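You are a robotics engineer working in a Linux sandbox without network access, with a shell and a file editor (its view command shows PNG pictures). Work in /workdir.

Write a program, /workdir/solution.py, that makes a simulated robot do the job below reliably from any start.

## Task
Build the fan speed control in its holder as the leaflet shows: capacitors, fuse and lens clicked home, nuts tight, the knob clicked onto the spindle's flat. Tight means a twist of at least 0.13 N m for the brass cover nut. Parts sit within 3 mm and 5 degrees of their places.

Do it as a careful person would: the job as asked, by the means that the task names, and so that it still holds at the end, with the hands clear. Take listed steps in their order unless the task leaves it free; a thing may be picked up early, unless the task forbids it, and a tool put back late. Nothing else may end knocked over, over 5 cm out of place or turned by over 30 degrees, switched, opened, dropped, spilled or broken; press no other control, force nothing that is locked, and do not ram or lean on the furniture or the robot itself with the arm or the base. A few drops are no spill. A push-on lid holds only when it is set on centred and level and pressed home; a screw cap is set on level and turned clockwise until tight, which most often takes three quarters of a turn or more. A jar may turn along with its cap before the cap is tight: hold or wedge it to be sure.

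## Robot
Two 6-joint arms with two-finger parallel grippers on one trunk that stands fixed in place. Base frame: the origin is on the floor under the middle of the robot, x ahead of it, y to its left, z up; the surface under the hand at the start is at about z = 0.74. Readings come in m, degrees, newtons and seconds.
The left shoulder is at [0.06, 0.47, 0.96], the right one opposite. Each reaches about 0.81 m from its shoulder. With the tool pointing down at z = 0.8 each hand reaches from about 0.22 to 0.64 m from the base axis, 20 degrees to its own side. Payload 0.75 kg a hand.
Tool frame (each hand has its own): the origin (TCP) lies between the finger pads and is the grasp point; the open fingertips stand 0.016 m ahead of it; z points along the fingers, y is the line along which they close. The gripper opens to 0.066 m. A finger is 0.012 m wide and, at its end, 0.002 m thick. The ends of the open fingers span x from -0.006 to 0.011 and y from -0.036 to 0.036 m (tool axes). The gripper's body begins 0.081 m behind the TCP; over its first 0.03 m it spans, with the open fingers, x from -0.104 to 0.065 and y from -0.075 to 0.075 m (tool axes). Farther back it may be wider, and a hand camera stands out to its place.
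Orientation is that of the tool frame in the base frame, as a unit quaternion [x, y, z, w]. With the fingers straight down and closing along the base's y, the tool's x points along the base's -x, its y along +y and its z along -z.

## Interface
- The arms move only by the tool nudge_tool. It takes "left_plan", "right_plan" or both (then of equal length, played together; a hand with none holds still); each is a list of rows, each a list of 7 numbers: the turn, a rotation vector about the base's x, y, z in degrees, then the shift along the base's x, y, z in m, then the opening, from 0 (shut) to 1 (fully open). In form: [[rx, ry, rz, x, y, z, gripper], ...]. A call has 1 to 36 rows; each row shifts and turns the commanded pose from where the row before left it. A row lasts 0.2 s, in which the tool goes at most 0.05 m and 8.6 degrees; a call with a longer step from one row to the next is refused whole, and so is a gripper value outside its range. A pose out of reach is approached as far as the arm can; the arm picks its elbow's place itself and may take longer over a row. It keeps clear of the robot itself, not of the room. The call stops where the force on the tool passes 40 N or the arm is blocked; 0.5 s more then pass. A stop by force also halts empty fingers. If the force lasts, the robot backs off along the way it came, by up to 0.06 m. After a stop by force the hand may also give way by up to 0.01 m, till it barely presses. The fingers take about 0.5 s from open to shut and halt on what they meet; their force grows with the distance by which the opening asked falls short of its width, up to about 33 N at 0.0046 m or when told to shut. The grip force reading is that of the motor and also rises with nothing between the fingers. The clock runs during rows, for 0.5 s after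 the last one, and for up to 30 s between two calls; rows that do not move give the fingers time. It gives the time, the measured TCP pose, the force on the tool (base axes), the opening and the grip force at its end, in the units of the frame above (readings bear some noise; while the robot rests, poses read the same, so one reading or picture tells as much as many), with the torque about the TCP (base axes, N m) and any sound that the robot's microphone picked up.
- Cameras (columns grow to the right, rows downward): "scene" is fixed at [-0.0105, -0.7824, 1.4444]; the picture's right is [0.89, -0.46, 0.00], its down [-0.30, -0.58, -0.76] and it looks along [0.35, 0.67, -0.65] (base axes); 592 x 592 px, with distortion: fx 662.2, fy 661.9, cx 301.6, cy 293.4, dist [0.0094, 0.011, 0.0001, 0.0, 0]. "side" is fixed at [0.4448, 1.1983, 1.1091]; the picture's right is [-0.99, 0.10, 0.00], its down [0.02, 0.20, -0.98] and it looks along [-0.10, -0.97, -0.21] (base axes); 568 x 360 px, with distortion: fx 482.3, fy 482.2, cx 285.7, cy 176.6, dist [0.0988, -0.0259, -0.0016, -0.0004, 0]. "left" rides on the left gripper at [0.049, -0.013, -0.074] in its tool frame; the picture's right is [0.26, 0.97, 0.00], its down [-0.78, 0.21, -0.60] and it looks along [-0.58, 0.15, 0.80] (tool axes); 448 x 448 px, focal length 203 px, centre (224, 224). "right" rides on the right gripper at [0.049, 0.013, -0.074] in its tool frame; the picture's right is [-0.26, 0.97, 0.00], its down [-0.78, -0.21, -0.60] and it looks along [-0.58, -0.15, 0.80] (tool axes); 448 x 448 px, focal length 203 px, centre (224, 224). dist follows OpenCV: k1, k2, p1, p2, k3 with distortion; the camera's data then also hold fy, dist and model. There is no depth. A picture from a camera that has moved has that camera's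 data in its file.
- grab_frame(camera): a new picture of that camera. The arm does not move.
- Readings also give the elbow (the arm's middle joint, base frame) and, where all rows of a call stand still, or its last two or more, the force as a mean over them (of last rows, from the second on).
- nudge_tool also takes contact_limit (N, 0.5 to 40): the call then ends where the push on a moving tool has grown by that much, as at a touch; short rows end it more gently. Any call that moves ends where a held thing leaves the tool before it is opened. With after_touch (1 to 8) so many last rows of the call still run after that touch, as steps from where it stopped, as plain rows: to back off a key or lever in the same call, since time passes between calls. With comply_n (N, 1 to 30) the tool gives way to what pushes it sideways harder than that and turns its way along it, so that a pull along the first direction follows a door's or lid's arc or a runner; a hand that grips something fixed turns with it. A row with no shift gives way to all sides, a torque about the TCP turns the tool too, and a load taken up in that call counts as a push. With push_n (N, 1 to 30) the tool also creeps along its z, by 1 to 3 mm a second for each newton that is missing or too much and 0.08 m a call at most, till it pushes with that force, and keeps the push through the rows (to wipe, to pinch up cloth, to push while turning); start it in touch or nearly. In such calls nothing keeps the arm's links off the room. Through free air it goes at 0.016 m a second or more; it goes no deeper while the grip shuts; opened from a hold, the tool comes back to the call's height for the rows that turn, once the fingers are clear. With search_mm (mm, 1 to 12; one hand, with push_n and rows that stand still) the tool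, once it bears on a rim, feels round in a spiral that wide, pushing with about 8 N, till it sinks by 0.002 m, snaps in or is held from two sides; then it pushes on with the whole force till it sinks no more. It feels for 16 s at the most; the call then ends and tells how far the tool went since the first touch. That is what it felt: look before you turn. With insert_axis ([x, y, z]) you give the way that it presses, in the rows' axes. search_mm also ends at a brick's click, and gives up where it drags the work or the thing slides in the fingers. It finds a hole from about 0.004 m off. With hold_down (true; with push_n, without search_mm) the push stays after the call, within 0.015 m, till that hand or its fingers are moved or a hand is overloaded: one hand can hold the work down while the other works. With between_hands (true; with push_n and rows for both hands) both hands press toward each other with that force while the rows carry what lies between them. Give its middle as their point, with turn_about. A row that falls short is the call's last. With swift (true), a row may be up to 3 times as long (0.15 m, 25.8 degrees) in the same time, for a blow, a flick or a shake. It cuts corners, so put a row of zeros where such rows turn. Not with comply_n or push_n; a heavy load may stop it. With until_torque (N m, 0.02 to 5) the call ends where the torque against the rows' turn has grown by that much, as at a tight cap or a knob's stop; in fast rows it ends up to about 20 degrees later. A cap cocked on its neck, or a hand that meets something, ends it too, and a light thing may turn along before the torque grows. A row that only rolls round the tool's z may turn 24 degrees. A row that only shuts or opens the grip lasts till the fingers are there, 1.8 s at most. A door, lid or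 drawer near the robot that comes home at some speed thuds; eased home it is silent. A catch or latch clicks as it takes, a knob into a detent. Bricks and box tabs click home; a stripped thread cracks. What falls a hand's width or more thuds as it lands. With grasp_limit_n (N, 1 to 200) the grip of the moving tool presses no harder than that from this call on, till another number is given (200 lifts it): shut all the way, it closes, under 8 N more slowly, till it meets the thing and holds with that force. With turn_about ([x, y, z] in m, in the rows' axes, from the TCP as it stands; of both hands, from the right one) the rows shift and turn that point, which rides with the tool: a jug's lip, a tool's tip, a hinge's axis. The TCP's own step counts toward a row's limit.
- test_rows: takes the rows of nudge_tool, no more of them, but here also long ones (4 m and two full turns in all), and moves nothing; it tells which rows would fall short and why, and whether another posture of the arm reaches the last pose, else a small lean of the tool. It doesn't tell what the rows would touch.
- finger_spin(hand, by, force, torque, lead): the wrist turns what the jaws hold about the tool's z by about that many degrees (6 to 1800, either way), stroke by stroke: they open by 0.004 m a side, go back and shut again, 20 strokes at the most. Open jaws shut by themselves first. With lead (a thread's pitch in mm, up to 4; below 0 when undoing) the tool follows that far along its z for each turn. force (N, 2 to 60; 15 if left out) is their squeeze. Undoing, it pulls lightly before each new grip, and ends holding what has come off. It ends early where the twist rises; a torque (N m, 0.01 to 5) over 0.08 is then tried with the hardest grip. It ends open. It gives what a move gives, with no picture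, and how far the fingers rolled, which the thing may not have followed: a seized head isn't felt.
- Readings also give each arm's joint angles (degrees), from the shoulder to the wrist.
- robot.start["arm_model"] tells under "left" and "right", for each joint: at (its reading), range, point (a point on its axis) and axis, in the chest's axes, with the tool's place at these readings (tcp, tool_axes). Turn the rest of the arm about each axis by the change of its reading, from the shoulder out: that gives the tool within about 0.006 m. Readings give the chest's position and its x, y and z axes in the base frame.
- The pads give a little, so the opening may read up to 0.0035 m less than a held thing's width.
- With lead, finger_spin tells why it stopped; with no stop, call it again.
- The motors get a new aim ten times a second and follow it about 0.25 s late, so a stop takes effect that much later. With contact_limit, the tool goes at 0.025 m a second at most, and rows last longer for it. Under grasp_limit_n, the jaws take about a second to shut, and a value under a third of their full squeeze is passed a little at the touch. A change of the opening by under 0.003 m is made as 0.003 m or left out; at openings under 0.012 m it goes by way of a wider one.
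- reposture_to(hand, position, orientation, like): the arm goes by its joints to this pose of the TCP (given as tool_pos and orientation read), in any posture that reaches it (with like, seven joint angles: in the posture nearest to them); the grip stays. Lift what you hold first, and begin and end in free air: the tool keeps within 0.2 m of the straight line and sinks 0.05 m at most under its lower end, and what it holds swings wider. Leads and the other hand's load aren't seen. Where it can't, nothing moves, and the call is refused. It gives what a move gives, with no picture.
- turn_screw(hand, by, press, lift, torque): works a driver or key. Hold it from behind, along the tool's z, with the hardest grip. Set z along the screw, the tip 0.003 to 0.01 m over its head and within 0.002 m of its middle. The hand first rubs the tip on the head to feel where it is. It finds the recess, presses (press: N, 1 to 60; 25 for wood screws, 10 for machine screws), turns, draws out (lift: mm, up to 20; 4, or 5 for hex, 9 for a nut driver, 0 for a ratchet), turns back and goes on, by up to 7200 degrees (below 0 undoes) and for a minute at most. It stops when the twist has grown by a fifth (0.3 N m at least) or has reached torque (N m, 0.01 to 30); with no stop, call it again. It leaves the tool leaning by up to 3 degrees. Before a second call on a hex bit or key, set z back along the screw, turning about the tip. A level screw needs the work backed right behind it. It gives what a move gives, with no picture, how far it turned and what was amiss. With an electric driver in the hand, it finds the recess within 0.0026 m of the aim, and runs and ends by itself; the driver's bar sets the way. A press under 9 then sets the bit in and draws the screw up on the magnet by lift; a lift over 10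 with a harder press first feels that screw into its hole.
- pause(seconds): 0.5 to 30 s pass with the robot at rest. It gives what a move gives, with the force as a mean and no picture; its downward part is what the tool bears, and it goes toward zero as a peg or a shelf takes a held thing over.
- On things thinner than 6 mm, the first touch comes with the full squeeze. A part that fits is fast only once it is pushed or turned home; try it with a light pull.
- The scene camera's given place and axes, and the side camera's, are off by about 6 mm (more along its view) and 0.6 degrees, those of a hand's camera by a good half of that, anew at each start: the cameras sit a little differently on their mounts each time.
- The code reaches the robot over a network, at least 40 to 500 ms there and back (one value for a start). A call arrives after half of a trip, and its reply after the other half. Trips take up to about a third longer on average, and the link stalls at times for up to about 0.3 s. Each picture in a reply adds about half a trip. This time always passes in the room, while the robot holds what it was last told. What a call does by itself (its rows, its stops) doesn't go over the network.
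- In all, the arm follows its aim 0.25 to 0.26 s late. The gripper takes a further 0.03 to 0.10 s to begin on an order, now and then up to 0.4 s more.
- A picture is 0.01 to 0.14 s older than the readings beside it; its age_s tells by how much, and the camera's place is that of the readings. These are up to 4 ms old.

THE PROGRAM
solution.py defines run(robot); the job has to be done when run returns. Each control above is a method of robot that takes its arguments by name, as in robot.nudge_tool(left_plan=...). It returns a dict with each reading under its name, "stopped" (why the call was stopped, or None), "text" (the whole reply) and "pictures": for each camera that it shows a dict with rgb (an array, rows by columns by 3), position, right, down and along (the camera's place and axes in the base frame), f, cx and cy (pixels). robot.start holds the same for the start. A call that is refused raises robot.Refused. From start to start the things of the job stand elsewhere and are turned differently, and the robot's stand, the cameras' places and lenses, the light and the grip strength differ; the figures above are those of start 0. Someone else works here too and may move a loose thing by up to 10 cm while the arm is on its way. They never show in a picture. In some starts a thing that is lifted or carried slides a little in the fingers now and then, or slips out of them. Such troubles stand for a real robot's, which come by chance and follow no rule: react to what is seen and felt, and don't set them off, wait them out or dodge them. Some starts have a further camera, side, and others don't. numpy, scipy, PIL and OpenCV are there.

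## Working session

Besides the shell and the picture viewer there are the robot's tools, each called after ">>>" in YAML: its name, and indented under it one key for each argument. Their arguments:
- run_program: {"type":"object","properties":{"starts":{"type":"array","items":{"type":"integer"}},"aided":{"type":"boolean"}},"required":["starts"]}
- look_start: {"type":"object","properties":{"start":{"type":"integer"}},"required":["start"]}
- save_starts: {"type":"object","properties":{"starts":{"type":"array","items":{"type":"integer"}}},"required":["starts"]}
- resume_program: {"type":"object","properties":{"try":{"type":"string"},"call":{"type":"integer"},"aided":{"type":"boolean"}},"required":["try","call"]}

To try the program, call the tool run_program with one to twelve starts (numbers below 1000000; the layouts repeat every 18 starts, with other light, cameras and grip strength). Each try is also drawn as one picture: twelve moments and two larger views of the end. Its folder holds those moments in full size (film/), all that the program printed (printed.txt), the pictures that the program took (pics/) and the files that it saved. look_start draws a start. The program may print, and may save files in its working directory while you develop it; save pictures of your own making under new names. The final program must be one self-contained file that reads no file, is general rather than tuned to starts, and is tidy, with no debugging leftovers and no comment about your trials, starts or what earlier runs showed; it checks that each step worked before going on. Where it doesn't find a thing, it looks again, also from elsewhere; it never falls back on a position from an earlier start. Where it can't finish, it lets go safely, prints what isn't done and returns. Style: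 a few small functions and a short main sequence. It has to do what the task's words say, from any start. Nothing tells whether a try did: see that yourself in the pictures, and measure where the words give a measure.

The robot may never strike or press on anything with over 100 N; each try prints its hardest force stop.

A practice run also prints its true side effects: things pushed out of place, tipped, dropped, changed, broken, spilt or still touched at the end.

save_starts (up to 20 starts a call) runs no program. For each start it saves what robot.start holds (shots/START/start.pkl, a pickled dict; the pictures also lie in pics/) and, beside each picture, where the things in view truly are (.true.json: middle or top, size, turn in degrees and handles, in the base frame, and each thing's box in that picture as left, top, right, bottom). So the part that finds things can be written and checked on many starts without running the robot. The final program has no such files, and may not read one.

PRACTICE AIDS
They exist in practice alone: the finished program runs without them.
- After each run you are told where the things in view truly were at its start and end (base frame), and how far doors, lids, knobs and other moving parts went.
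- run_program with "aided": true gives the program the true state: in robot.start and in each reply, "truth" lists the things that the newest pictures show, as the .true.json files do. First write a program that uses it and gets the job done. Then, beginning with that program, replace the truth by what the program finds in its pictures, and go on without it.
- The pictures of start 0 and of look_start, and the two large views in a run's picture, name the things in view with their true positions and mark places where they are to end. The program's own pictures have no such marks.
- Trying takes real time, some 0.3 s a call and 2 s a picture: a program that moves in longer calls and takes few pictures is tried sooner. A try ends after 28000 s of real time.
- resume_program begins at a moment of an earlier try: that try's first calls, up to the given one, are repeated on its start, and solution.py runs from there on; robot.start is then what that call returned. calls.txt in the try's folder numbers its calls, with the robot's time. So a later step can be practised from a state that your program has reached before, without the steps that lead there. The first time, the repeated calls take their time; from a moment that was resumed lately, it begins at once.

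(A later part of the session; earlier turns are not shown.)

```bash
cd /workdir/src; cat models.py parts.py
```

```text
# ---------------------------------------------------------------- the hand, the base and the parts

def finger_shape(side, margin=0.):
    m = margin
    blade = [(x, y, 15.5 + m) for x in (8.25 + m, -1.4 - m) for y in (.1 - m, 2.5 + m)]
    blade += [(19 + m, 4.6 - m, -35), (19 + m, 23 + m, -35), (-24.4 - m, 6.3 - m, -50), (-24.4 - m, 25 + m, -50)]
    knuckle = [(x, y, z) for y in (5 - m, 30 + m) for x, z in
               ((18, -34), (28 + m, -46), (29 + m, -55), (22, -81), (-20, -81), (-26 - m, -55), (-23, -50))]
    return Shape([Solid(np.multiply(corners, (1, side, 1)), FINGER) for corners in (blade, knuckle)])


def fingers_at(tool, width, shapes):
    return [(shape, tool @ shift(side * width / 2 * Y)) for shape, side in zip(shapes, (-1, 1))]


def pad(x, y, half_x, half_y, paint):
    return block((x - half_x, x + half_x), (y - half_y, y + half_y), (-.1, .04), paint)


def base_shape():
    solids = [block((-54.8, 54.8), (-84.7, 84.7), (-7, 0), BROWN, 2.5), block((-43.5, 45), (7.1, 81.1), (-.1, .02), BOARD),
              pad(28.5, 42, 8.2, 18.2, BLUE), pad(0, 42, 7.2, 16.2, YELLOW), pad(-28.5, 42, 6.7, 14.2, RED),
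              pad(0, 71, 17.5, 7.1, WHITE), rod(6.4, (0, 10), BRASS, (0, -38)), rod(2.25, (0, 7), STEEL, (-18.7, -38), 12)]
    for side in (-1, 1):
        sockets = ((28.5, 42 + 12 * side), (0, 42 + 10 * side), (-28.5, 42 + 8 * side), (11 * side, 71))
        solids += [rod(4.05, (0, 7), BRASS, at, 16) for at in sockets]
        solids += [rod(2.15, (0, 36.5), STEEL, (43.6 * side, 8), 12),
                   lathe([(2.45, 36.5), (2.45, 48.5), (1.5, 50.5)], STEEL, (43.6 * side, 8), 12)]
    return Shape(solids)


def holder_shape():
    solids = [block((-67.5, 67.5), (-97.8, 97.8), (-19, -7), WOOD, 2.5)]
    for side in (-1, 1):
        solids += [block((55.5 * side, 67.5 * side), (-44.7, 44.7), (-7, -2.2), WOOD, 2.5),
                   block((-29.7, 29.7), (85.5 * side, 97.8 * side), (-7, -2.2), WOOD, 2.5)]
    return Shape(solids)


FINGERS = [finger_shape(side) for side in (-1, 1)]
FINGER_MASKS = [finger_shape(side, 1.) for side in (-1, 1)]
BASE, HOLDER = base_shape(), holder_shape()
FIXTURE = Shape(BASE.solids + HOLDER.solids)
TRAY = Shape([block((-75, 75), (-120, 120), (-12, 0), WOOD, 3), block((34, 49), (-13, 112), (0, 8), WOOD, 3),
              block((20, 63), (-54, -38.5), (0, 8), WOOD, 3), block((34, 46), (-99, -87), (0, 10), BARE, 50)]
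             + [rod(2, (0, 10), STEEL, (-43, y), 8) for y in (14, 54, 94)])
LEAFLET, ANY_LEAFLET = (Shape([Solid([(x, y, z) for y in (-half, half) for x, z in ((0, 0), (121, 0), (121, 295))], BACKDROP, 6)])
                        for half in (210, 340))
LEAFLET_FOOT = Shape([block((0, 40), (-210, 210), (0, 2), BACKDROP, 99), block((-14, 40), (-240, 240), (0, 1), TABLE, 99)])
HAND_BODY = Shape([block(x, y, z, FINGER, 50) for x, y, z in (
    ((-106, -58), (-25, 25), (-140, -81)), ((-60, -15), (-25, 25), (-140, -95)), ((-24, 24), (-75, 75), (-102, -81)),
    ((-30, 30), (-42, 42), (-150, -95)), ((20, 66), (-28, 28), (-110, -74)))] + [rod(42, (-235, -140), FINGER, sides=8)])
STAND = Shape([block((-200, 188), (-650, 650), (700, 838), BACKDROP, 500)])


# ---------------------------------------------------------------- the parts, their places and ways to hold them

FINGERTIP = np.array([3.4, 0, 15.5]) * MM
UP, FLAT, DOWN = turn(X, [0, 90, 180])


def pinches(centre, axes, width, depths, cost=0., fitting=True):
    """Grasps that close along the axes round the centre, from all sides: (tool pose, width, cost, good for fitting)."""
    rows = []
    for axis, pitch, flip, depth in product(axes, np.arange(0, 360, 7.5), (0, 180), depths):
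        across = np.cross(axis, Z) if abs(axis[2]) < .5 else X
        frame = pose(np.c_[across, axis, np.cross(across, axis)], np.multiply(centre, MM))
        tool = frame @ turn(Y, pitch) @ turn(Z, flip) @ shift(depth * MM * Z - FINGERTIP)
        rows.append((tool, width * MM, cost + .1 * (depths[-1] - depth), fitting))
    return rows


def level_axes(angles):
    return [turn(Z, angle)[:3, 0] for angle in angles]


class Part:
    """place: its pose on the base. twins: how many turns about z look alike. entry: mm above its place at which it
    first meets the rest. slack: mm above its place at which it may be let go. clicks: whether it must click home.
    wiggle: degrees by which to feel for its key, for each mm of feeling sideways. stops: in which of its ways to rest it may be put down.
    lines: thin features that tell how it is turned."""

    def __init__(self, name, solids, place, twins, rests, grasps, entry, slack=2.5, clicks=False, wiggle=0, stops=(0,), lines=()):
        self.name, self.shape, self.place, self.clicks = name, Shape(solids), place, clicks
        self.entry, self.slack, self.wiggle, self.round = entry * MM, slack * MM, wiggle, twins > 2
        self.twins, self.rests, self.all_grasps = turn(Z, np.arange(twins) * 360 / twins), rests, grasps
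        self.paint, self.stops, self.lines = solids[0].paint, [rests[k] for k in stops], np.array(lines) * MM
        if self.round and len(solids) == 1:
            self.twins = np.r_[self.twins, self.twins @ shift(2 * self.shape.middle) @ DOWN]
        self.pointed = len(lines) == 1
        self.look_alikes = turn(Z, np.arange(0, 360, 15)) if self.pointed else self.twins

    @cached_property
    def grasps(self):
        """Tool poses, widths, costs and fitness for fitting of the grasps in which only the pads touch the part."""
        tools, widths, costs, fitting = (np.array(column) for column in zip(*self.all_grasps))
        gap = np.concatenate([self.hand_gaps(tools[k:k + 96], widths[k:k + 96]) for k in range(0, len(tools), 96)]) / MM
        free = gap > 1.5
        return tools[free], widths[free], (costs + 1.2 * (2.8 - gap).clip(0))[free], fitting[free]

    def hand_gaps(self, tools, widths):
        """How near the hand comes to the part in each grasp, with its fingers opened a little."""
        points = apply(inverse(tools), np.r_[self.shape.skin_points, self.shape.corners])
        gaps = [HAND_BODY.distance(points).min(1) - 2.5 * MM]
        for finger, side in zip(FINGERS, (-1, 1)):
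            opened = side * (widths[:, None, None] / 2 + 3 * MM) * Y
            gaps += [finger.distance(points - opened, 3 * MM).min(1),
                     self.shape.distance(apply(tools, finger.corners + opened), 3 * MM).min(1)]
        return np.min(gaps, 0)

    def resting(self, rest, position):
        """Its pose when it rests in this way with its middle above the position."""
        centred = rest @ shift(-self.shape.middle)
        return shift(position - apply(centred, self.shape.corners)[:, 2].min() * Z) @ centred


def at(x, y, z, yaw=0):
    return shift(np.array([x, y, z]) * MM) @ turn(Z, yaw)


def plug_body(paint, width, depth, height, span):
    return [block((-width / 2, width / 2), (-depth / 2, depth / 2), (0, height), paint)] + [
        lathe([(.95, 0), (.95, -5), (.5, -6)], STEEL, (x, 0), 8) for x in (-span / 2, span / 2)]


def pin_lines(span):
    return [((x, 0, -1.8), (x, 0, -5.2)) for x in (-span / 2, span / 2)]


def capacitor(colour, paint, width, depth, height, span, x):
    low, high, depths = (0, 0, 7.5), (0, 0, height - 6), (0, 2)
    grasps = pinches(low, [X], width, depths) + pinches(high, [X], width, depths, .7)
    grasps += pinches(low, [Y], depth, (0, 2, 4.5), -.3) + pinches(high, [Y], depth, (0, 2, 4.5))
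    grasps += sum((pinches((off, 0, height / 2), [Z], height, depths, .7, False) for off in (-4, -2, 0, 2, 4)), [])
    return Part(f'{colour} capacitor', plug_body(paint, width, depth, height, span), at(x, 42, 7, 90), 2,
                [FLAT, turn(Y, 90), DOWN], grasps, 6, clicks=True, stops=(0, 1), lines=pin_lines(span))


def fuse():
    solids = plug_body(WHITE, 33.7, 12.4, 8.8, 22) + [block((-12.8, 12.8), (-3.8, 3.8), (8.8, 20.9), WHITE)]
    grasps = pinches((0, 0, 5), [X], 33.7, (0, 2)) + pinches((0, 0, 15.5), [X], 25.6, (0, 2), .8)
    grasps += pinches((0, 0, 15.5), [Y], 7.6, (0, 2, 4)) + pinches((0, 0, 10), [Z], 20.9, (0, 2), .7, False)
    return Part('fuse', solids, at(0, 71, 7), 2, [FLAT, turn(Y, 90), DOWN], grasps, 6, clicks=True, lines=pin_lines(22))


def disc():
    top = (8.3, 8.43)
    solids = [rod(28.1, (0, 8.4), WHITE, sides=40), rod(6.5, top, BARE), rod(2.4, top, BARE, (-19, 0), 12)]
    solids += [rod(3.64, (8.3, 8.7), BRASS, 19 * axis[:2], 16) for axis in level_axes(range(-80, 81, 40))]
    return Part('contact disc', solids, at(0, -38, 0), 1, [UP], pinches((0, 0, 5), level_axes(range(0, 180, 10)), 56.2, (0, 2)), 10, wiggle=2)


def spindle():
    solids = [rod(7.9, (8.7, 15.9), BLACK), rod(2.9, (0, 8.7), STEEL, sides=16), rod(2.9, (15.9, 58.5), STEEL, sides=16),
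              block((7.4, 22.5), (-3.1, 3.1), (10, 11), BRASS)]
    axes = level_axes(range(0, 180, 15))
    return Part('spindle', solids, at(0, -38, 1.3), 1, [UP] + [turn(X, 96) @ turn(Z, roll) for roll in (-10, 190)],
                pinches((0, 0, 28), axes, 5.8, (2, 7)), 8.7, stops=(1, 2))


def spring():
    return Part('spring', [rod(6.2, (0, 15.6), STEEL)], at(0, -38, 17.2), 24, [UP, FLAT],
                pinches((0, 0, 8.5), [X], 12.6, (2, 4.5)) + pinches((0, 0, 7.8), [Z], 15.6, (2, 4.5), .5, False), 42.6, 20)


def cover():
    solids = [block((-55, 55), (-85, 85), (0, 37.8), CREAM, 3), rod(26.8, (37.8, 45.8), CREAM, (0, -38), 40),
              rod(3.3, (45.7, 45.83), BARE, (0, -38), 16),
              lathe([(4.1, 37.8), (4.1, 44.3), (2.8, 46.3)], CREAM, (16, 52), 16)]
    solids += [rod(2.8, (37.7, 37.83), BARE, (x, 8), 16) for x in (-44, 44)]
    grasps = sum((pinches((0, -38, height), level_axes([90 + off]), 53.6, [1], abs(off) / 30 + (height - 41) / 4)
                  for off in range(-30, 31, 10) for height in (41.5, 42.5, 43.5, 44.5)), [])
    return Part('cover', solids, at(0, 0, 0), 1, [UP], grasps, 24)


def nut(name, x):
    solids = [lathe([(8, 11.6), (8.8, 12.6), (8.8, 23), (8, 24)], BRASS), rod(5.45, (0, 11.6), BRASS),
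              rod(2.8, (-.03, .1), BARE, sides=12)]
    grasps = pinches((0, 0, 18), [X], 17.6, (2, 4.5, 7)) + pinches((0, 0, 12), [Z], 24, (2, 4.5), .5, False)
    return Part(name, solids, at(x, 8, 37.8), 24, [FLAT, DOWN, UP], grasps, 12.7, 7)


def lens():
    solids = [lathe([(7.9, 0), (7.9, 10.1), (5.1, 13.7)], RED), rod(4, (-.03, .1), BARE, sides=12)]
    return Part('lens', solids, at(16, 52, 37.8), 24, [UP, FLAT, DOWN],
                pinches((0, 0, 6.5), [X], 15.8, (0, 2, 4.5)), 8.5, clicks=True)


def knob():
    solids = [lathe([(15.7, 0), (15.7, 15), (13.7, 17.7)], BLACK, sides=32), block((3, 13.7), (-1.3, 1.3), (17.6, 17.9), WHITE)]
    grasps = pinches((0, 0, 8), level_axes(range(0, 180, 10)), 31.4, (2, 5))
    return Part('knob', solids, at(0, -38, 47), 1, [UP], grasps, 13, clicks=True, wiggle=3.5, lines=[((4.5, 0, 17.9), (12, 0, 17.9))])


PLUGS = [capacitor('blue', BLUE, 33.6, 13.5, 23.7, 24, 28.5), capacitor('yellow', YELLOW, 29.8, 11.4, 20.9, 20, 0),
         capacitor('red', RED, 25.7, 10.4, 17.7, 16, -28.5), fuse()]
NUTS = [nut('near nut', -44), nut('far nut', 44)]
PARTS = [*PLUGS, disc(), spindle(), spring(), cover(), *NUTS, lens(), knob()]
```

```bash
cd /workdir/src; cat arm.py room.py
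```

```text
# ---------------------------------------------------------------- one arm: readings, calibration and moves

FULL_WIDTH = .0659
# Degrees by which a joint's command must lead it: against sag, and against friction in the way it moves.
SAG, SAG_PER_LOAD = np.array([0, -.14, 0, 0, .05, 0]), np.array([0, -.135, -.165, -.9, -.85, 0])
FRICTION, FRICTION_PER_LOAD = np.array([.26, .09, .05, .25, .2, .4]), np.array([0, .087, .12, 0, 0, 0])
USUAL_LAG = np.array([.3, .25, .35, .6, .5, .9])
COMPLIANCE = np.array([1.3, .22, .25, .6, .6, 4.])  # degrees for each N m
# Likely size of each calibration term: joint offsets, shoulder shift, camera shift and camera turn.
CALIBRATION_SPREAD = np.r_[1, 1, 1, 3.5, 3, 3, [8 * MM] * 3, [.6 * MM] * 3, [.004] * 3]


class Setback(Exception):
    """A step did not work."""


class Arm:
    def __init__(self, robot, side):
        self.robot, self.side, self.sign = robot, side, 1 if side == 'left' else -1
        self.shoulder = np.add(robot.start['arm_model'][side]['point'][1], robot.start['chest position'])
        self.calibration, self.sightings = np.zeros(15), []
        self.opening, self.load, self.table_colour, self.heard = FULL_WIDTH, None, None, ''
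        self.read(robot.start)
        self.aim, self.ways = self.q, np.ones(6)
        self.mount = inverse(self.reported) @ camera_pose(robot.start['pictures'][side])

    def read(self, reply):
        """Take in a reply; the joint angles are sharpened by the finer readings of the tool's pose."""
        get = lambda name: np.array(reply[f'{self.side}_{name}'], float)
        self.reported = pose(Rotation.from_quat(get('orientation')).as_matrix(), get('tool_pos'))
        q = get('joint angles')[[0, 1, 3, 4, 5, 6]] * [-self.sign, 1, 1, -self.sign, 1, -self.sign]
        weight = np.repeat([1 / (.06 * MM), 1 / .0008], 3)
        slope = np.radians(jacobian(self.shoulder, q)) * weight[:, None]
        miss = step_between(chain(self.shoulder, q)[6], self.reported) * weight
        self.q = q + np.linalg.solve(slope.T @ slope + np.eye(6) / .04 ** 2, slope.T @ miss)
        self.width, self.force, self.torque = float(get('gripper_width')), get('force'), get('torque')
        self.heard += reply.get('heard', '')
        self.trouble = reply['stopped'] or next((key for key in reply if 'out of reach' in key or 'leant on' in key), None)

    def frames(self, q, calibration=None):
        terms = self.calibration if calibration is None else calibration
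        return chain(self.shoulder + terms[6:9], q + terms[:6])

    @property
    def tool(self):
        return self.frames(self.q)[6]

    def camera(self, q, calibration=None):
        terms = self.calibration if calibration is None else calibration
        return self.frames(q, terms)[6] @ nudged(self.mount, terms[9:])

    def joints(self, T):
        return joints_for(self.shoulder + self.calibration[6:9], T) - self.calibration[:6]

    @property
    def clicked(self):
        """Whether something has snapped home since the last grasp."""
        return 'snap' in self.heard

    @property
    def load_swings(self):
        """Whether the load is large enough to turn in the fingers by its own weight."""
        return self.load is not None and self.load[0].radii.max() > .06

    def levelled(self, path):
        """The path with the load kept as level as the joints allow."""
        tools = self.frames(path)[6]
        ups = (tools @ self.load[1])[:, :3, 2]
        ramp = np.linspace(0, 8, len(path))[:, None]
        upright = Rotation.from_rotvec(np.cross(ups, Z) * np.minimum(ramp, ramp[::-1]).clip(0, 1)).as_matrix()
        return self.joints(pose(upright @ tools[:, :3, :3], tools[:, :3, 3])).clip(JOINT_LOW, JOINT_HIGH)

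    def recalibrate(self, base, base_spread):
        """Fit the calibration to all sightings of the base; gives the base's pose, corrected within its spread."""
        q, seen, trust = (np.array(part) for part in zip(*self.sightings))
        roots = np.swapaxes(np.linalg.cholesky(trust), 1, 2)
        placed = lambda scaled: base @ shift(np.r_[scaled[15:17], 0] * base_spread) @ turn(Z, scaled[17] * base_spread * 300)

        def misses(scaled):
            steps = step_between(placed(scaled), self.camera(q, scaled[:15] * CALIBRATION_SPREAD) @ seen)
            errors = (roots @ steps[..., None])[..., 0]
            return np.r_[(errors / (1 + (errors ** 2).sum(1, keepdims=True) / 25) ** .25).ravel(), scaled]

        best = least_squares(misses, np.r_[self.calibration / CALIBRATION_SPREAD, 0, 0, 0]).x
        self.calibration = best[:15] * CALIBRATION_SPREAD
        return placed(best)

    def look(self):
        reply = self.robot.grab_frame(camera=self.side)
        self.heard += reply.get('heard', '')
        fingers = fingers_at(self.tool, self.width, FINGER_MASKS)
        view = View(reply['pictures'][self.side], self.camera(self.q), fingers, self.table_colour)
        self.table_colour = view.table_colour
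        return view

    def lead(self, q, ways):
        """How far the command must lead the joints at q while they move in the given ways."""
        load = gravity_load(self.shoulder, q)
        return SAG + SAG_PER_LOAD * load + ways * (FRICTION + FRICTION_PER_LOAD * np.abs(load))

    def command(self, aims, **options):
        """Send the joint commands as rows of tool steps."""
        aims = cut_into_rows(self.shoulder, self.aim, cut_into_rows(self.shoulder, self.aim, np.clip(aims, *JOINT_STOPS)))
        for first in range(0, len(aims), 36):
            batch = np.array([self.aim, *aims[first:first + 36]])
            poses = chain(self.shoulder, batch)[6]
            steps = step_between(poses[:-1], poses[1:])
            rows = np.c_[np.degrees(steps[:, 3:]), steps[:, :3], np.full(len(steps), self.opening / FULL_WIDTH)]
            self.read(self.robot.nudge_tool(**{f'{self.side}_plan': rows.tolist()}, **options))
            self.aim = batch[-1]
            if self.trouble:
                self.aim = self.q
                raise Setback(f'the {self.side} arm met with trouble: {self.trouble}')

    def follow(self, path, speed=1., free=True, **options):
        """Pass through the joint angles of the path, slowing toward its end. The robot's own idea of the commanded
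        pose drifts under load, so an unusual lag of a free hand at the end is put down to that."""
        points = np.array([self.q, *path])
        lengths = np.r_[0, np.cumsum(row_lengths(self.shoulder, points))] / speed
        count = int(lengths[-1] * 1.3 + 2)
        shares = np.sin(np.linspace(0, np.pi / 2, count + 1)[1:] * .8) / np.sin(np.pi * .4)
        rows = np.array([np.interp(shares * lengths[-1], lengths + np.arange(len(points)) * 1e-9, joint)
                         for joint in points.T]).T
        rows[-1], ways, turning_point = points[-1], [], self.q
        for q in rows:
            moved = np.abs(q - turning_point) > .04
            self.ways = np.where(moved, np.sign(q - turning_point), self.ways)
            turning_point = np.where(moved, q, turning_point)
            ways.append(self.ways)
        aims = rows + self.lead(rows, np.array(ways))
        self.command([*aims, aims[-1]], **options)
        if free:
            lag = rows[-1] - self.q
            self.aim = self.aim - lag + lag.clip(-USUAL_LAG, USUAL_LAG)

    def line_to(self, T):
        """Joint angles along the straight way from here to the tool pose T."""
        start, step = self.tool, step_between(self.tool, T)
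        count = int(max(np.linalg.norm(step[:3]) / (8 * MM), np.linalg.norm(step[3:]) / .08)) + 1
        return self.joints(np.array([nudged(start, step * (k + 1) / count) for k in range(count)]))

    def glide(self, T, speed=.3):
        self.follow(self.line_to(T), speed)

    def slope(self, point):
        """Shift of a point of the tool, and its turn, for each radian of each joint."""
        slope = jacobian(self.shoulder, self.q + self.calibration[:6])
        slope[:3] -= cross_matrix(self.tool[:3, :3] @ point) @ slope[3:]
        return slope

    def grip(self, width, **options):
        self.opening = np.clip(width, 0, FULL_WIDTH)
        self.command([self.aim] * 3, **options)

    def twist(self, doubtful):
        """The torque about the vertical; from several readings if the first one is over the doubtful value."""
        twists = [self.torque[2]]
        for _ in range(2 * (twists[0] > doubtful)):
            self.read(self.robot.pause(seconds=.5))
            twists.append(self.torque[2])
        return np.mean(twists)


class Stroke:
    """A short way straight down to a tool pose. Gone again it ends much alike, despite the joints' friction,
    so the aim can be corrected by what a point of the tool missed."""

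    LENGTH = 11 * MM

    def __init__(self, arm, T, point):
        self.arm, self.point, self.end = arm, point, shift(3.5 * MM * Z) @ T
        self.q, self.depth = arm.joints(self.end), None
        line = self.offsets([-self.LENGTH])[0]
        self.out = np.copysign(np.maximum(np.abs(line), [0, 0, 0, .7, .7, 0]), line)
        self.out[np.abs(self.out) < .25] = 0
        arm.follow([*arm.line_to(shift(self.LENGTH * Z) @ self.end)[:-1], self.q + self.out], .3)

    def offsets(self, depths):
        return self.arm.joints(shift(-np.outer(depths, Z)) @ self.end) - self.arm.joints(self.end)

    def aims(self, offsets, way):
        self.arm.ways = np.where(self.out, way * np.sign(self.out), self.arm.ways)
        return self.q + offsets + self.arm.lead(self.q, self.arm.ways)

    def go(self, depth=0., force=0.):
        """Draw back, unless already there, and come in; then on by the depth, and press with the force."""
        rows = []
        if self.depth is not None:
            rows += list(self.aims(self.offsets(np.arange(self.depth, 0, -3 * MM)), 1)) if self.depth else []
            rows += list(self.aims(np.outer([.3, .7, 1, 1], self.out), 1))
        rows += list(self.aims(np.outer([.75, .52, .33, .18, .07, 0], self.out), -1))
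        self.depth = 0.
        self.press(depth, force, rows)

    def press(self, depth, force, rows=()):
        """From where the last stroke ended go on to this depth, and bring the downward force to this one."""
        push = -COMPLIANCE * force * self.arm.slope(self.point)[2]
        if rows:
            rows = [*rows, *self.aims(self.offsets(np.linspace(0, depth, int(depth / MM) + 2)[1:]), -1)]
            rows += list(rows[-1] + np.outer([.3, .6, 1], push)) if force else []
        else:
            rows = list(np.linspace(self.arm.aim, self.aims(self.offsets([depth]), -1)[0] + push, 6)[1:])
        self.depth = depth
        self.arm.command(rows + rows[-1:] * 2)

    def miss(self, T):
        return step_between(self.arm.tool @ shift(self.point), T @ shift(self.point))

    def correct(self, step):
        """Move the aim by this step; joints that take no part in the stroke move only if they must."""
        weight = np.repeat([1 / (.15 * MM), 1 / .01], 3)
        slope, cost = np.radians(self.arm.slope(self.point)) * weight[:, None], np.where(self.out, .3, 4.)
        for _ in range(2):
            move = np.linalg.solve(slope.T @ slope + np.diag(cost ** 2), slope.T @ (step * weight))
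            stuck = (self.out == 0) & (np.abs(move) < .2)
            cost[stuck] = 1e3
        self.arm.ways = np.where((self.out == 0) & ~stuck, np.sign(move), self.arm.ways)
        self.q = self.q + move

    def reach(self, T, within, tries=5):
        """Repeat the stroke till the point ends within so many mm of where the pose T has it."""
        for k in range(tries):
            self.go()
            miss = self.miss(T)
            report('stroke', mmdeg(miss))
            near = np.linalg.norm(miss[:3] / within) < MM and np.linalg.norm(miss[3:]) < .025
            self.correct(miss * (.4 if near else .7 if k else .95))
            if near:
                break


def row_lengths(shoulder, points):
    """How many rows at full speed each step between the joint angles takes."""
    poses = chain(shoulder, points)[6]
    steps = step_between(poses[:-1], poses[1:])
    return np.max([np.linalg.norm(steps[:, :3], axis=1) / .04, np.linalg.norm(steps[:, 3:], axis=1) / .13,
                   np.abs(np.diff(points, axis=0)).max(1) / 9], axis=0)


def cut_into_rows(shoulder, start, aims):
    points = np.array([start, *aims])
    counts = (row_lengths(shoulder, points) / 1.05).astype(int) + 1
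    return np.concatenate([np.linspace(a, b, n + 1)[1:] for a, b, n in zip(points, points[1:], counts)])


def camera_pose(picture):
    left, _, right = np.linalg.svd(np.transpose([picture[axis] for axis in ('right', 'down', 'along')]))
    return pose(left @ right, picture['position'])


# ---------------------------------------------------------------- what stands where, and ways round it

TABLE_Z, BASE_Z, TRAY_Z = .74, .7595, .752
FINGER_SKINS = [np.r_[Shape(finger.solids[:1]).skin(3.5), Shape(finger.solids[1:]).skin(8)] for finger in FINGERS]
BODY_SKIN = HAND_BODY.skin(13)
UNEXPLORED = Shape([block((0, 1000), (-1000, 1000), (0, 75), TABLE, 500)])
WALL = Shape([block((121, 300), (-900, 900), (0, 900), BACKDROP, 500)])


class Room:
    def __init__(self, robot):
        self.arms = [Arm(robot, 'right'), Arm(robot, 'left')]
        self.things, self.inland = {'stand': (STAND, np.eye(4))}, None
        self.fitted, self.screwed, self.failed_grasps = set(), set(), {part.name: [] for part in PARTS}

    def pose_of(self, name):
        return self.things[name][1]

    @contextmanager
    def careful(self):
        """Keep well above the table while it isn't known what stands on it."""
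        self.things['unexplored'] = (UNEXPLORED, shift(TABLE_Z * Z))
        try:
            yield
        finally:
            del self.things['unexplored']

    @contextmanager
    def trying(self, part, grasp):
        """Remember the grasp if what is done with it fails."""
        try:
            yield
        except Setback:
            self.failed_grasps[part.name].append(grasp)
            raise

    def prepare(self, views, *left_out):
        """Tell the views which things they should show, except those left out."""
        for view in views:
            things = [thing for name, thing in self.things.items() if name not in left_out + ('unexplored',)]
            view.expect(things, BACKDROP if 'table' in self.things else TABLE)
        return views

    def clearance(self, arm, q, width, load=None, ignore=(), far=.025):
        """Least distance, up to far, from the hand, its forearm and its load to all else, for each set of joints."""
        frames = arm.frames(np.atleast_2d(q))
        skins = [skin + side * width / 2 * Y for skin, side in zip(FINGER_SKINS, (-1, 1))] + [BODY_SKIN]
        local = np.concatenate(skins + ([apply(load[1], load[0].skin_points)] if load else []))
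        forearm = apply(frames[2], np.outer([.15, .2, .25, .3], Z))
        points = np.concatenate([apply(frames[6], local), forearm], 1).reshape(-1, 3)
        slack = np.tile(np.r_[np.interp(-local[:, 2], [.02, .08], [0, 3 * MM]), [.035] * 4], len(forearm))
        distance, floor = np.minimum(points[:, 2] - TABLE_Z - slack, far), points[:, 2] - slack - far
        for name, (shape, T) in self.things.items():
            if name not in ignore and name != 'table':
                corners = apply(T, shape.corners)
                near = np.flatnonzero(floor < corners[:, 2].max())
                for k, (low, high) in enumerate(zip(corners.min(0)[:2], corners.max(0))):
                    near = near[np.abs(points[near, k] - (low + high) / 2) < (high - low) / 2 + slack[near] + far]
                gaps = shape.distance(apply(inverse(T), points[near]), slack[near] + far) - slack[near]
                distance[near] = np.minimum(distance[near], gaps)
        return distance.reshape(len(forearm), -1).min(1)

    def route(self, arm, goal, ignore=()):
        """Joint angles that lead to the goal clear of everything, or None."""
        check = lambda q: self.clearance(arm, q, arm.opening if arm.load is None else arm.width, arm.load, ignore)
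        ends = np.array([arm.q, goal])
        if (goal != goal.clip(*JOINT_STOPS)).any():
            return None
        end_room, end_points = check(ends), arm.frames(ends)[6][:, :3, 3]
        lifts = sorted(product((0, 7, 15, 28, 45), repeat=2), key=sum)
        for lift, tuck in [(lift, tuck) for tuck in (0, .5, 1) for lift in lifts]:
            vias = ends - np.outer(lift, np.eye(6)[1])
            vias[:, 1:3] += tuck * ([-15, 115] - vias[:, 1:3])
            corners = np.array([ends[0], *vias, ends[1]])
            path = np.concatenate([np.linspace(a, b, int(n * 4) + 2)[1:] for a, b, n in
                                   zip(corners, corners[1:], row_lengths(arm.shoulder, corners))])
            if arm.load_swings:
                path = arm.levelled(path)
                if np.abs(np.diff(path, axis=0)).max() > 15:
                    continue
            away = np.linalg.norm(arm.frames(path)[6][:, None, :3, 3] - end_points, axis=2)
            needed = np.minimum((end_room - 2 * MM + .2 * away).min(1), 14 * MM)
            if (check(path[::4]) >= needed[::4]).all() and (check(path) >= needed).all():
                return path
        return None

    def travel(self, arm, goal, ignore=()):
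        path = self.route(arm, goal, ignore)
        if path is None:
            raise Setback(f'no free way for the {arm.side} arm')
        arm.follow(path, 1. if arm.load is None else .45 if arm.load_swings else .7)

    def park(self, arm):
        self.travel(arm, arm.joints(hand_pose([.26, .42 * arm.sign, 1.02], -15 * arm.sign)))

    def take_turn(self, arm):
        """Clear the other arm out of the way."""
        other = self.arms[arm is self.arms[0]]
        if other.tool[1, 3] * other.sign < .38 or other.tool[2, 3] < .98:
            self.park(other)


def strain(q):
    """How near joint angles come to their limits; infinite beyond them."""
    margin = np.minimum(q - JOINT_LOW, JOINT_HIGH - q)
    return np.where(margin.min(-1) > 0, np.exp(-margin.clip(0) / 10).sum(-1), np.inf)
```

```bash
cd /workdir/src; cat setup.py plan.py
```

```text
# ---------------------------------------------------------------- getting to know the hands and the table

CHART_STEP = 3 * MM
CHART = np.stack(np.meshgrid(np.arange(.12, .9, CHART_STEP), np.arange(-.75, .75, CHART_STEP), indexing='ij'), -1)


def chart(views, paints, height):
    """Maps from above of how much the plane at this height looks like each paint, and of where it was seen."""
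    points = np.dstack([CHART, np.full(CHART.shape[:2], height)])
    total = 0
    for view in views:
        pixels = view.project(points)
        layers = np.dstack([sample(view.likeness(paint), pixels) for paint in paints] + [np.ones(pixels.shape[:2])])
        weight = (.3 / np.linalg.norm(points - view.camera[:3, 3], axis=2)) ** 3 * view.inside(pixels)
        total = total + layers * (sample(view.unexplained(paints[0]), pixels) * weight)[..., None]
    return np.float32(total / np.maximum(total[..., -1:], .4))


def spot(views, shape, paints, height, yaws, where=1):
    """The level pose at which the shape's top view best matches the charts, and the share of it that does."""
    maps = chart(views, paints, height) * np.atleast_3d(where)
    half = int(np.linalg.norm((shape.high - shape.low)[:2]) / 2 / CHART_STEP) + 6
    grid = np.dstack([*np.mgrid[-half:half + 1, -half:half + 1] * CHART_STEP, np.full((2 * half + 1,) * 2, -50.)])
    middle = shift(shape.middle * [1, 1, 0])
    top = cast([(shape, inverse(middle))], 50 * Z, unit(grid.reshape(-1, 3)))[1].reshape(grid.shape[:2])
    masks = np.float32([top == paint for paint in paints])
    stamps = np.dstack([mask - (cv2.dilate(mask, np.ones((9, 9))) - mask) * .7 for mask in masks])
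    maps = np.pad(np.float32(maps[..., :-1] - .15 * maps[..., -1:]), ((half, half), (half, half), (0, 0)))
    best = (-np.inf,)
    for yaw in yaws:
        turned = cv2.warpAffine(stamps, cv2.getRotationMatrix2D((half, half), float(yaw), 1), top.shape)
        scores = cv2.matchTemplate(maps, turned, cv2.TM_CCORR)
        best = max(best, (scores.max(), yaw, np.unravel_index(scores.argmax(), scores.shape)))
    return shift(np.r_[CHART[best[2]], height]) @ turn(Z, best[1]) @ inverse(middle), best[0] / masks.sum()


def find_mount(arm, views):
    """Fit the camera's place on the hand to the fingers' edges in (view, opening) pairs."""
    tool, eye = arm.tool, (arm.tool @ arm.mount)[:3, :3]
    blades = []
    for view, width in views:
        view.camera, view.hiders = tool @ arm.mount, []
        blades.append(Shape([Solid(finger.solids[0].corners / MM + side * width / 2 / MM * Y, FINGER)
                             for finger, side in zip(FINGERS, (-1, 1))]))
    fits = [refine([view for view, _ in views], blades, shift(depth * MM * eye[:, 2]) @ tool, spread(8, .25),
                   (16, 11, 7, 4, 3, 2, 1.5), tool) for depth in (-8, 0, 8)]
    best = max(fits, key=lambda fit: fit.share)
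    arm.mount = inverse(best.pose) @ tool @ arm.mount
    return best.share


def sight_base(room, arm, base_spread, yaws):
    """Look at the base and, if it shows well, improve the arm's calibration with it."""
    view = arm.look()
    guess, match = spot([view], FIXTURE, (BROWN, BOARD, WOOD), BASE_Z, yaws)
    T, information, share, _ = refine([view], FIXTURE, guess, spread(15, 4), (12, 9, 6, 4, 3, 2, 1.5, 1.5))
    report('sight', arm.side, match, share, view=view, T=T)
    if match < .2 or share < .4:
        return False
    trust = np.linalg.inv(np.linalg.inv(information + spread(15, 4)) + np.linalg.inv(spread(.4, .15)))
    arm.sightings.append((arm.q, inverse(view.camera) @ T, trust))
    base = arm.recalibrate(room.pose_of('base') if 'base' in room.things else guess, base_spread)
    room.things['base'] = (FIXTURE, base)
    return True


def lookouts(arm, target, distance, headings, tilts, flips, row=-.45):
    """Tool poses from which the camera has the target at this distance, in the free part of its picture."""
    heading, tilt, flip = np.array(list(product(headings, tilts, flips)), float).T
    return hand_pose(target, heading, tilt, flip) @ shift(-apply(arm.mount, distance * unit(np.array([0, row, 1]))))


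def first_look(room, arm):
    """Find the base and the camera's place on the hand, from well above the table."""
    for x, y, tilt in ((.3, .02, 15), (.38, .02, 25), (.28, .15, 5), (.33, -.1, 20), (.4, .2, 20)):
        room.travel(arm, arm.joints(hand_pose([x, y * arm.sign, 1.], 0, tilt)))
        if not arm.sightings:
            views = []
            for width in (.03, FULL_WIDTH):
                arm.grip(width)
                views.append((arm.look(), arm.width))
            share = find_mount(arm, views)
            for view, _ in views: report('mount', arm.side, share, step_between(MOUNT0[arm.side], arm.mount) * 1e3, view=view, mount=MOUNT0[arm.side])
        if sight_base(room, arm, .05 if arm is room.arms[0] else 0, range(-180, 180, 6)):
            return
    raise Setback('the base is not to be seen')


def calibrate(room, arm):
    """Look at the base from postures that differ as much as they can."""
    base = room.pose_of('base')
    yaw = np.degrees(np.arctan2(base[1, 0], base[0, 0]))
    poses = np.concatenate([lookouts(arm, base[:3, 3], distance, range(-90, 91, 15), (10, 25, 40, 55), (0, 180), -.55)
                            for distance in (.2, .25)])
    q = arm.joints(poses)
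    q = q[(strain(q) < .6) & (poses[:, 2, 3] > .85)]
    q = q[room.clearance(arm, q, FULL_WIDTH) > 18 * MM]
    tour = [arm.q]
    for _ in range(8):
        gaps = np.linalg.norm((q[:, None] - tour) * [2, 1, 1, 1, 1.5, .4], axis=2).min(1)
        tour.append(q[gaps.argmax()])
    for goal in sorted(tour[1:], key=lambda q: abs(q[5] - arm.q[5])):
        room.travel(arm, goal)
        sight_base(room, arm, .05 if arm is room.arms[0] else 0, yaw + np.arange(-8, 9, 4))


def look_at(room, arm, target, distance, unlike=(), row=-.45):
    """A picture of the target from as straight above as the arm can, or from a new side; None if out of reach."""
    poses = lookouts(arm, target, distance, range(-180, 180, 15), range(0, 56, 9), (0, 180), row)
    q = arm.joints(poses)
    sights = unit(target - (poses @ arm.mount)[:, :3, 3])
    cost = strain(q) + 2 * (1 + sights[:, 2]) + np.abs(q - arm.q).max(1) / 250
    for view in unlike:
        cost += 3 * np.exp(-(np.linalg.norm(sights - unit(target - view.camera[:3, 3]), axis=1) / .45) ** 2)
    for k in np.argsort(cost)[:60]:
        if np.isfinite(cost[k]) and room.clearance(arm, q[k], arm.opening, arm.load)[0] > 10 * MM:
            room.take_turn(arm)
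            if room.route(arm, q[k]) is not None:
                room.travel(arm, q[k])
                return arm.look()
    return None


def survey(room, arm):
    """Pictures of the arm's half of the table."""
    views = []
    for k, across in enumerate((.02, .17, .32, .47)):
        for ahead in (-.11, .05)[::(-1) ** k]:
            view = look_at(room, arm, room.pose_of('base')[:3, 3] + [ahead, across * arm.sign, 0], .22)
            views += [view] if view else []
    return views


def get_to_know(room):
    """Calibrate both arms on the base, and find the furniture and the parts."""
    views = []
    with room.careful():
        for arm in room.arms:
            room.take_turn(arm)
            first_look(room, arm)
            room.things['leaflet'] = (ANY_LEAFLET, room.pose_of('base') @ shift([.08, 0, TABLE_Z - BASE_Z]))
            calibrate(room, arm)
            report('calibration', arm.side, len(arm.sightings), arm.calibration * np.r_[[1] * 6, [1e3] * 6, [57] * 3], cal=arm.calibration, mount=arm.mount, base=room.pose_of('base'))
            views += survey(room, arm)
    del room.things['leaflet']
    map_furniture(room, views)
    for part in sorted(PARTS, key=lambda part: -np.prod(np.sort(np.ptp(part.shape.solids[0].corners, axis=0))[1:])):
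        find_among(room, views, part)
    for view in views: report('survey', view=view)
    return True


# ---------------------------------------------------------------- choosing grasps, and stops on the table between them

HAND_HULL = Solid(np.r_[FINGERS[0].corners, FINGERS[1].corners, HAND_BODY.corners] / MM, FINGER, 999).corners
BACK_OFF, COST_PER_CARRY = 45 * MM, 1.5
# Turns of a plug, with their costs, that bring the wrist of a slanting hand nearer to its shoulder.
SKEWS = [(np.eye(4), 0)] + [(turn(unit(np.array(axis)), angle), (angle / 2) ** 1.6) for angle in (2, 4)
                            for axis in ((1, 0, 1), (-1, 0, -1), (0, -1, 1), (0, -1, -1))]
Carry = namedtuple('Carry', 'arm grasp width opening pick target last')


def lift_for(part):
    return max(35 * MM, part.entry + 12 * MM)


def stops_for(room, part, now, rests):
    """Poses on the table with room round them: near where the part is now, and near the base on both sides."""
    spots = np.dstack([CHART, np.full(CHART.shape[:2], TABLE_Z)])
    gaps = np.min([shape.distance(apply(inverse(T), spots + 6 * MM * Z)).clip(None, .03)
                   for name, (shape, T) in room.things.items() if name not in (part.name, 'table')], 0).astype(np.float32)
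    wishes = [apply(now, part.shape.middle)]
    wishes += [apply(room.pose_of('base'), np.array([-.115, y, 0])) for y in (0, -.05, .05, -.12, .12, -.22, .22)]
    distances = np.linalg.norm(CHART - np.array(wishes)[:, None, None, :2], axis=-1) + 9 * (room.inland < 35 * MM)
    stops, half = [], int(np.linalg.norm(part.shape.high - part.shape.middle) / CHART_STEP) + 1
    for rest in rests:
        for yaw in range(0, 1 if part.round and abs(rest[2, 2]) > .99 else 360, 15):
            T, footprint = part.resting(turn(Z, yaw) @ rest, 0 * Z), np.zeros((2 * half + 1,) * 2, np.uint8)
            corners = np.int32(apply(T, part.shape.corners)[:, 1::-1] / CHART_STEP + half + .5)
            free = cv2.erode(gaps, cv2.fillConvexPoly(footprint, cv2.convexHull(corners), 1))
            costs = (distances - free + 9 * (free < 7 * MM)).reshape(len(wishes), -1)
            stops += [shift(spots.reshape(-1, 3)[k]) @ T for k in set(costs.argmin(1)[costs.min(1) < 1])]
    return stops


def reach_costs(arm, part, stands, last=False):
    """Rough cost of each twin and grasp for the part at each of the poses, seeing only the table and the joints.
    At the last pose the camera should look steeply down, and the shoulder needs some way left to press with."""
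    grasps, widths, _, fitting = part.grasps
    twins = stands[:, None] @ part.twins
    ups = np.einsum('sti,gij->stgj', twins[..., 2, :], grasps).astype(np.float32)
    costs = np.full(ups.shape[:-1], np.inf, np.float32)
    index = np.nonzero((ups[..., 2] < -.45) & (np.abs(ups[..., 1]) < .6))
    up = ups[index]
    lowest = (up[:, :3] @ np.float32(HAND_HULL.T)).min(1) + up[:, 3] - np.abs(up[:, 1]) * widths[index[2]] / 2
    index = tuple(k[lowest > TABLE_Z + .5 * MM] for k in index)
    tools = twins[index[:2]] @ grasps[index[2]]
    q, slant = arm.joints(tools), 1 + tools[:, 2, :3] @ arm.mount[:3, 2]
    costs[index] = strain(q) + 2 * np.abs(tools[:, 2, 1]) + (slant + part.clicks * (q[:, 1] - 64).clip(0) / 2 if last else .3 * slant)
    return np.where(fitting | (not last), costs, np.inf)


def room_cost(room, arm, part, tool, width, last=False):
    """Cost of the lack of room for coming to this tool pose and rising from it, and the opening to come with."""
    rise, spares = (part.entry + 12 * MM, [(5, 0)]) if last else (lift_for(part), [(7, .4), (13, .1), (20, 0)])
    q = arm.joints(np.array([tool @ shift(-share * BACK_OFF * Z) for share in (0, .2, .5, 1)]
                            + [shift(share * rise * Z) @ tool for share in (.3, .6, 1)]))
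    if not np.isfinite(strain(q)).all() or np.abs(q - q[0]).max() > 45:
        return np.inf, width
    options = [(np.inf, width)]
    for spare, cost in spares:
        opening = min(width + spare * MM, FULL_WIDTH)
        for count in (1, len(q)):
            gap = room.clearance(arm, q[:count], opening, ignore=[part.name], far=8 * MM).min()
            if gap < .3 * MM:
                return min(options)
        options.append((cost + 1.5 * np.exp(-gap / (1.5 * MM)), opening))
    return min(options)


def cheapest_chain(costs, grasp_costs, count):
    """The cheapest carries, as (arm, grasp, from, to), from the first pose to one beyond the count; and their cost."""
    value, choices = np.where(np.arange(costs.shape[1]) < count, np.inf, 0).astype(np.float32), []
    for _ in range(4):
        onward = costs + value[:, None]
        total = costs + (onward.min(1) + grasp_costs + COST_PER_CARRY)[:, None]
        choices.append((onward, total))
        value = np.minimum(value, total.min((0, 2)))
        if np.isfinite(value[0]) and len(choices) > 1:
            break
    chain, here = [], 0
    while np.isfinite(value[0]) and here < count:
        onward, total = choices.pop()
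        arm, grasp = np.unravel_index(total[:, here].argmin(), total[:, here].shape)
        chain.append((arm, grasp, here, onward[arm, :, grasp].argmin()))
        here = chain[-1][3]
    return chain, value[0]


def grasp_costs_for(room, part):
    """What speaks against each grasp itself; those like one that has failed cost more."""
    grasps, _, costs, _ = part.grasps
    for failed in room.failed_grasps[part.name]:
        costs = costs + 1.2 * np.exp(-(turn_apart(part.twins, inverse(failed), inverse(grasps)) / 30) ** 2)
    return costs


def plan_carries(room, part, stands, goal):
    """The first carry of the cheapest chain over these poses to the goal that has room everywhere, and the chain's
    cost. A plug straightens itself in its sockets, so it may come a little askew for the sake of reach."""
    (grasps, widths, _, _), grasp_costs = part.grasps, grasp_costs_for(room, part)
    skews, skew_costs = (np.array(column) for column in zip(*(SKEWS if part in PLUGS else SKEWS[:1])))
    goals, count = shift(goal[:3, 3]) @ skews @ pose(goal[:3, :3]), len(stands)
    costs = np.array([np.r_[reach_costs(arm, part, stands), reach_costs(arm, part, goals, True)] for arm in room.arms])
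    costs[:, count:] += skew_costs[:, None, None]
    stands = np.r_[stands, goals]
    useful = np.flatnonzero((np.isfinite(costs).any(2).sum(1) > 1).any(0))
    costs, checked = costs[..., useful], {}
    least = costs.min(2)
    while len(useful):
        chain, total = cheapest_chain(least, np.float32(grasp_costs[useful]), count)
        if not chain:
            break
        ends = [(a, s, costs[a, s, :, g].argmin(), g) for a, g, *pair in chain for s in pair]
        if all(end in checked for end in ends):
            (a, g, _, target), (tool, opening) = chain[0], checked[ends[0]]
            return Carry(room.arms[a], grasps[useful[g]], widths[useful[g]], opening, tool,
                         stands[target] @ part.twins[ends[1][2]], target >= count), total
        for a, s, t, g in [end for end in (ends[0], *ends[::-1]) if end not in checked][:1]:
            tool = stands[s] @ part.twins[t] @ grasps[useful[g]]
            cost, opening = room_cost(room, room.arms[a], part, tool, widths[useful[g]], s >= count)
            checked[a, s, t, g] = tool, opening
            costs[a, s, t, g] += cost
            least[a, s, g] = costs[a, s, :, g].min()
    return None, np.inf


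def next_carry(room, part, goal):
    """Take the part straight to its goal if that is easy, else by way of the table; None if neither will do."""
    now = room.pose_of(part.name)
    carry, cost = plan_carries(room, part, now[None], goal)
    if cost < 2 * COST_PER_CARRY + 1.5:
        return carry
    stops = [stop for stop in stops_for(room, part, now, part.stops)
             if np.linalg.norm(stop[:3, 3] - now[:3, 3]) > .02 or turn_apart(part.twins, now, stop) > 10]
    return plan_carries(room, part, np.array([now, *stops]), goal)[0]


def any_carry(room, part):
    """Any way to lift the part, or None. The fingers may come askew, as they turn the part when they shut."""
    now, yaws = room.pose_of(part.name), np.array([0, 12, -12, 24, -24])
    middle, (grasps, widths) = shift(apply(now, part.shape.middle)), part.grasps[:2]
    stands = middle @ turn(Z, yaws) @ inverse(middle) @ now
    costs = np.array([reach_costs(arm, part, stands) for arm in room.arms])
    costs += grasp_costs_for(room, part) + np.abs(yaws)[:, None, None] / 10
    for a, s, t, g in np.argwhere(np.isfinite(costs))[np.argsort(costs[np.isfinite(costs)])]:
        tool = stands[s] @ part.twins[t] @ grasps[g]
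        cost, opening = room_cost(room, room.arms[a], part, tool, widths[g] + abs(yaws[s]) / 6 * MM)
        if np.isfinite(cost):
            return Carry(room.arms[a], grasps[g], widths[g], opening, tool, None, False)
    return None


def free_stop(room, arm, part):
    """A pose on the table, or just over it, at which the arm can let go of the part as it holds it."""
    now = arm.tool @ arm.load[1]
    options = []
    for rests, extra in ((part.stops + part.rests[1:], 0), ([pose(now[:3, :3])], 3)):
        targets = (np.array(stops_for(room, part, now, rests))[:, None] @ part.twins).reshape(-1, 4, 4)
        tools = targets @ inverse(arm.load[1])
        lowest = (tools[:, 2, :3] @ HAND_HULL.T).min(1) + tools[:, 2, 3] - np.abs(tools[:, 2, 1]) * (arm.width / 2 + 4 * MM)
        drops = (TABLE_Z + MM - lowest).clip(0)
        costs = extra + strain(arm.joints(tools)) + 400 * drops + np.linalg.norm(step_between(arm.tool, tools), axis=1) / 3
        options += [(cost, shift(drop * Z) @ target) for cost, drop, target in zip(costs, drops, targets) if cost < 12]
    for _, target in sorted(options, key=lambda option: option[0]):
        tool = target @ inverse(arm.load[1])
        if (np.isfinite(room_cost(room, arm, part, tool, arm.width)[0])
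                and room.route(arm, arm.joints(shift(25 * MM * Z) @ tool)) is not None):
            return target
    raise Setback(f'there is no room to set the {part.name} down')
```

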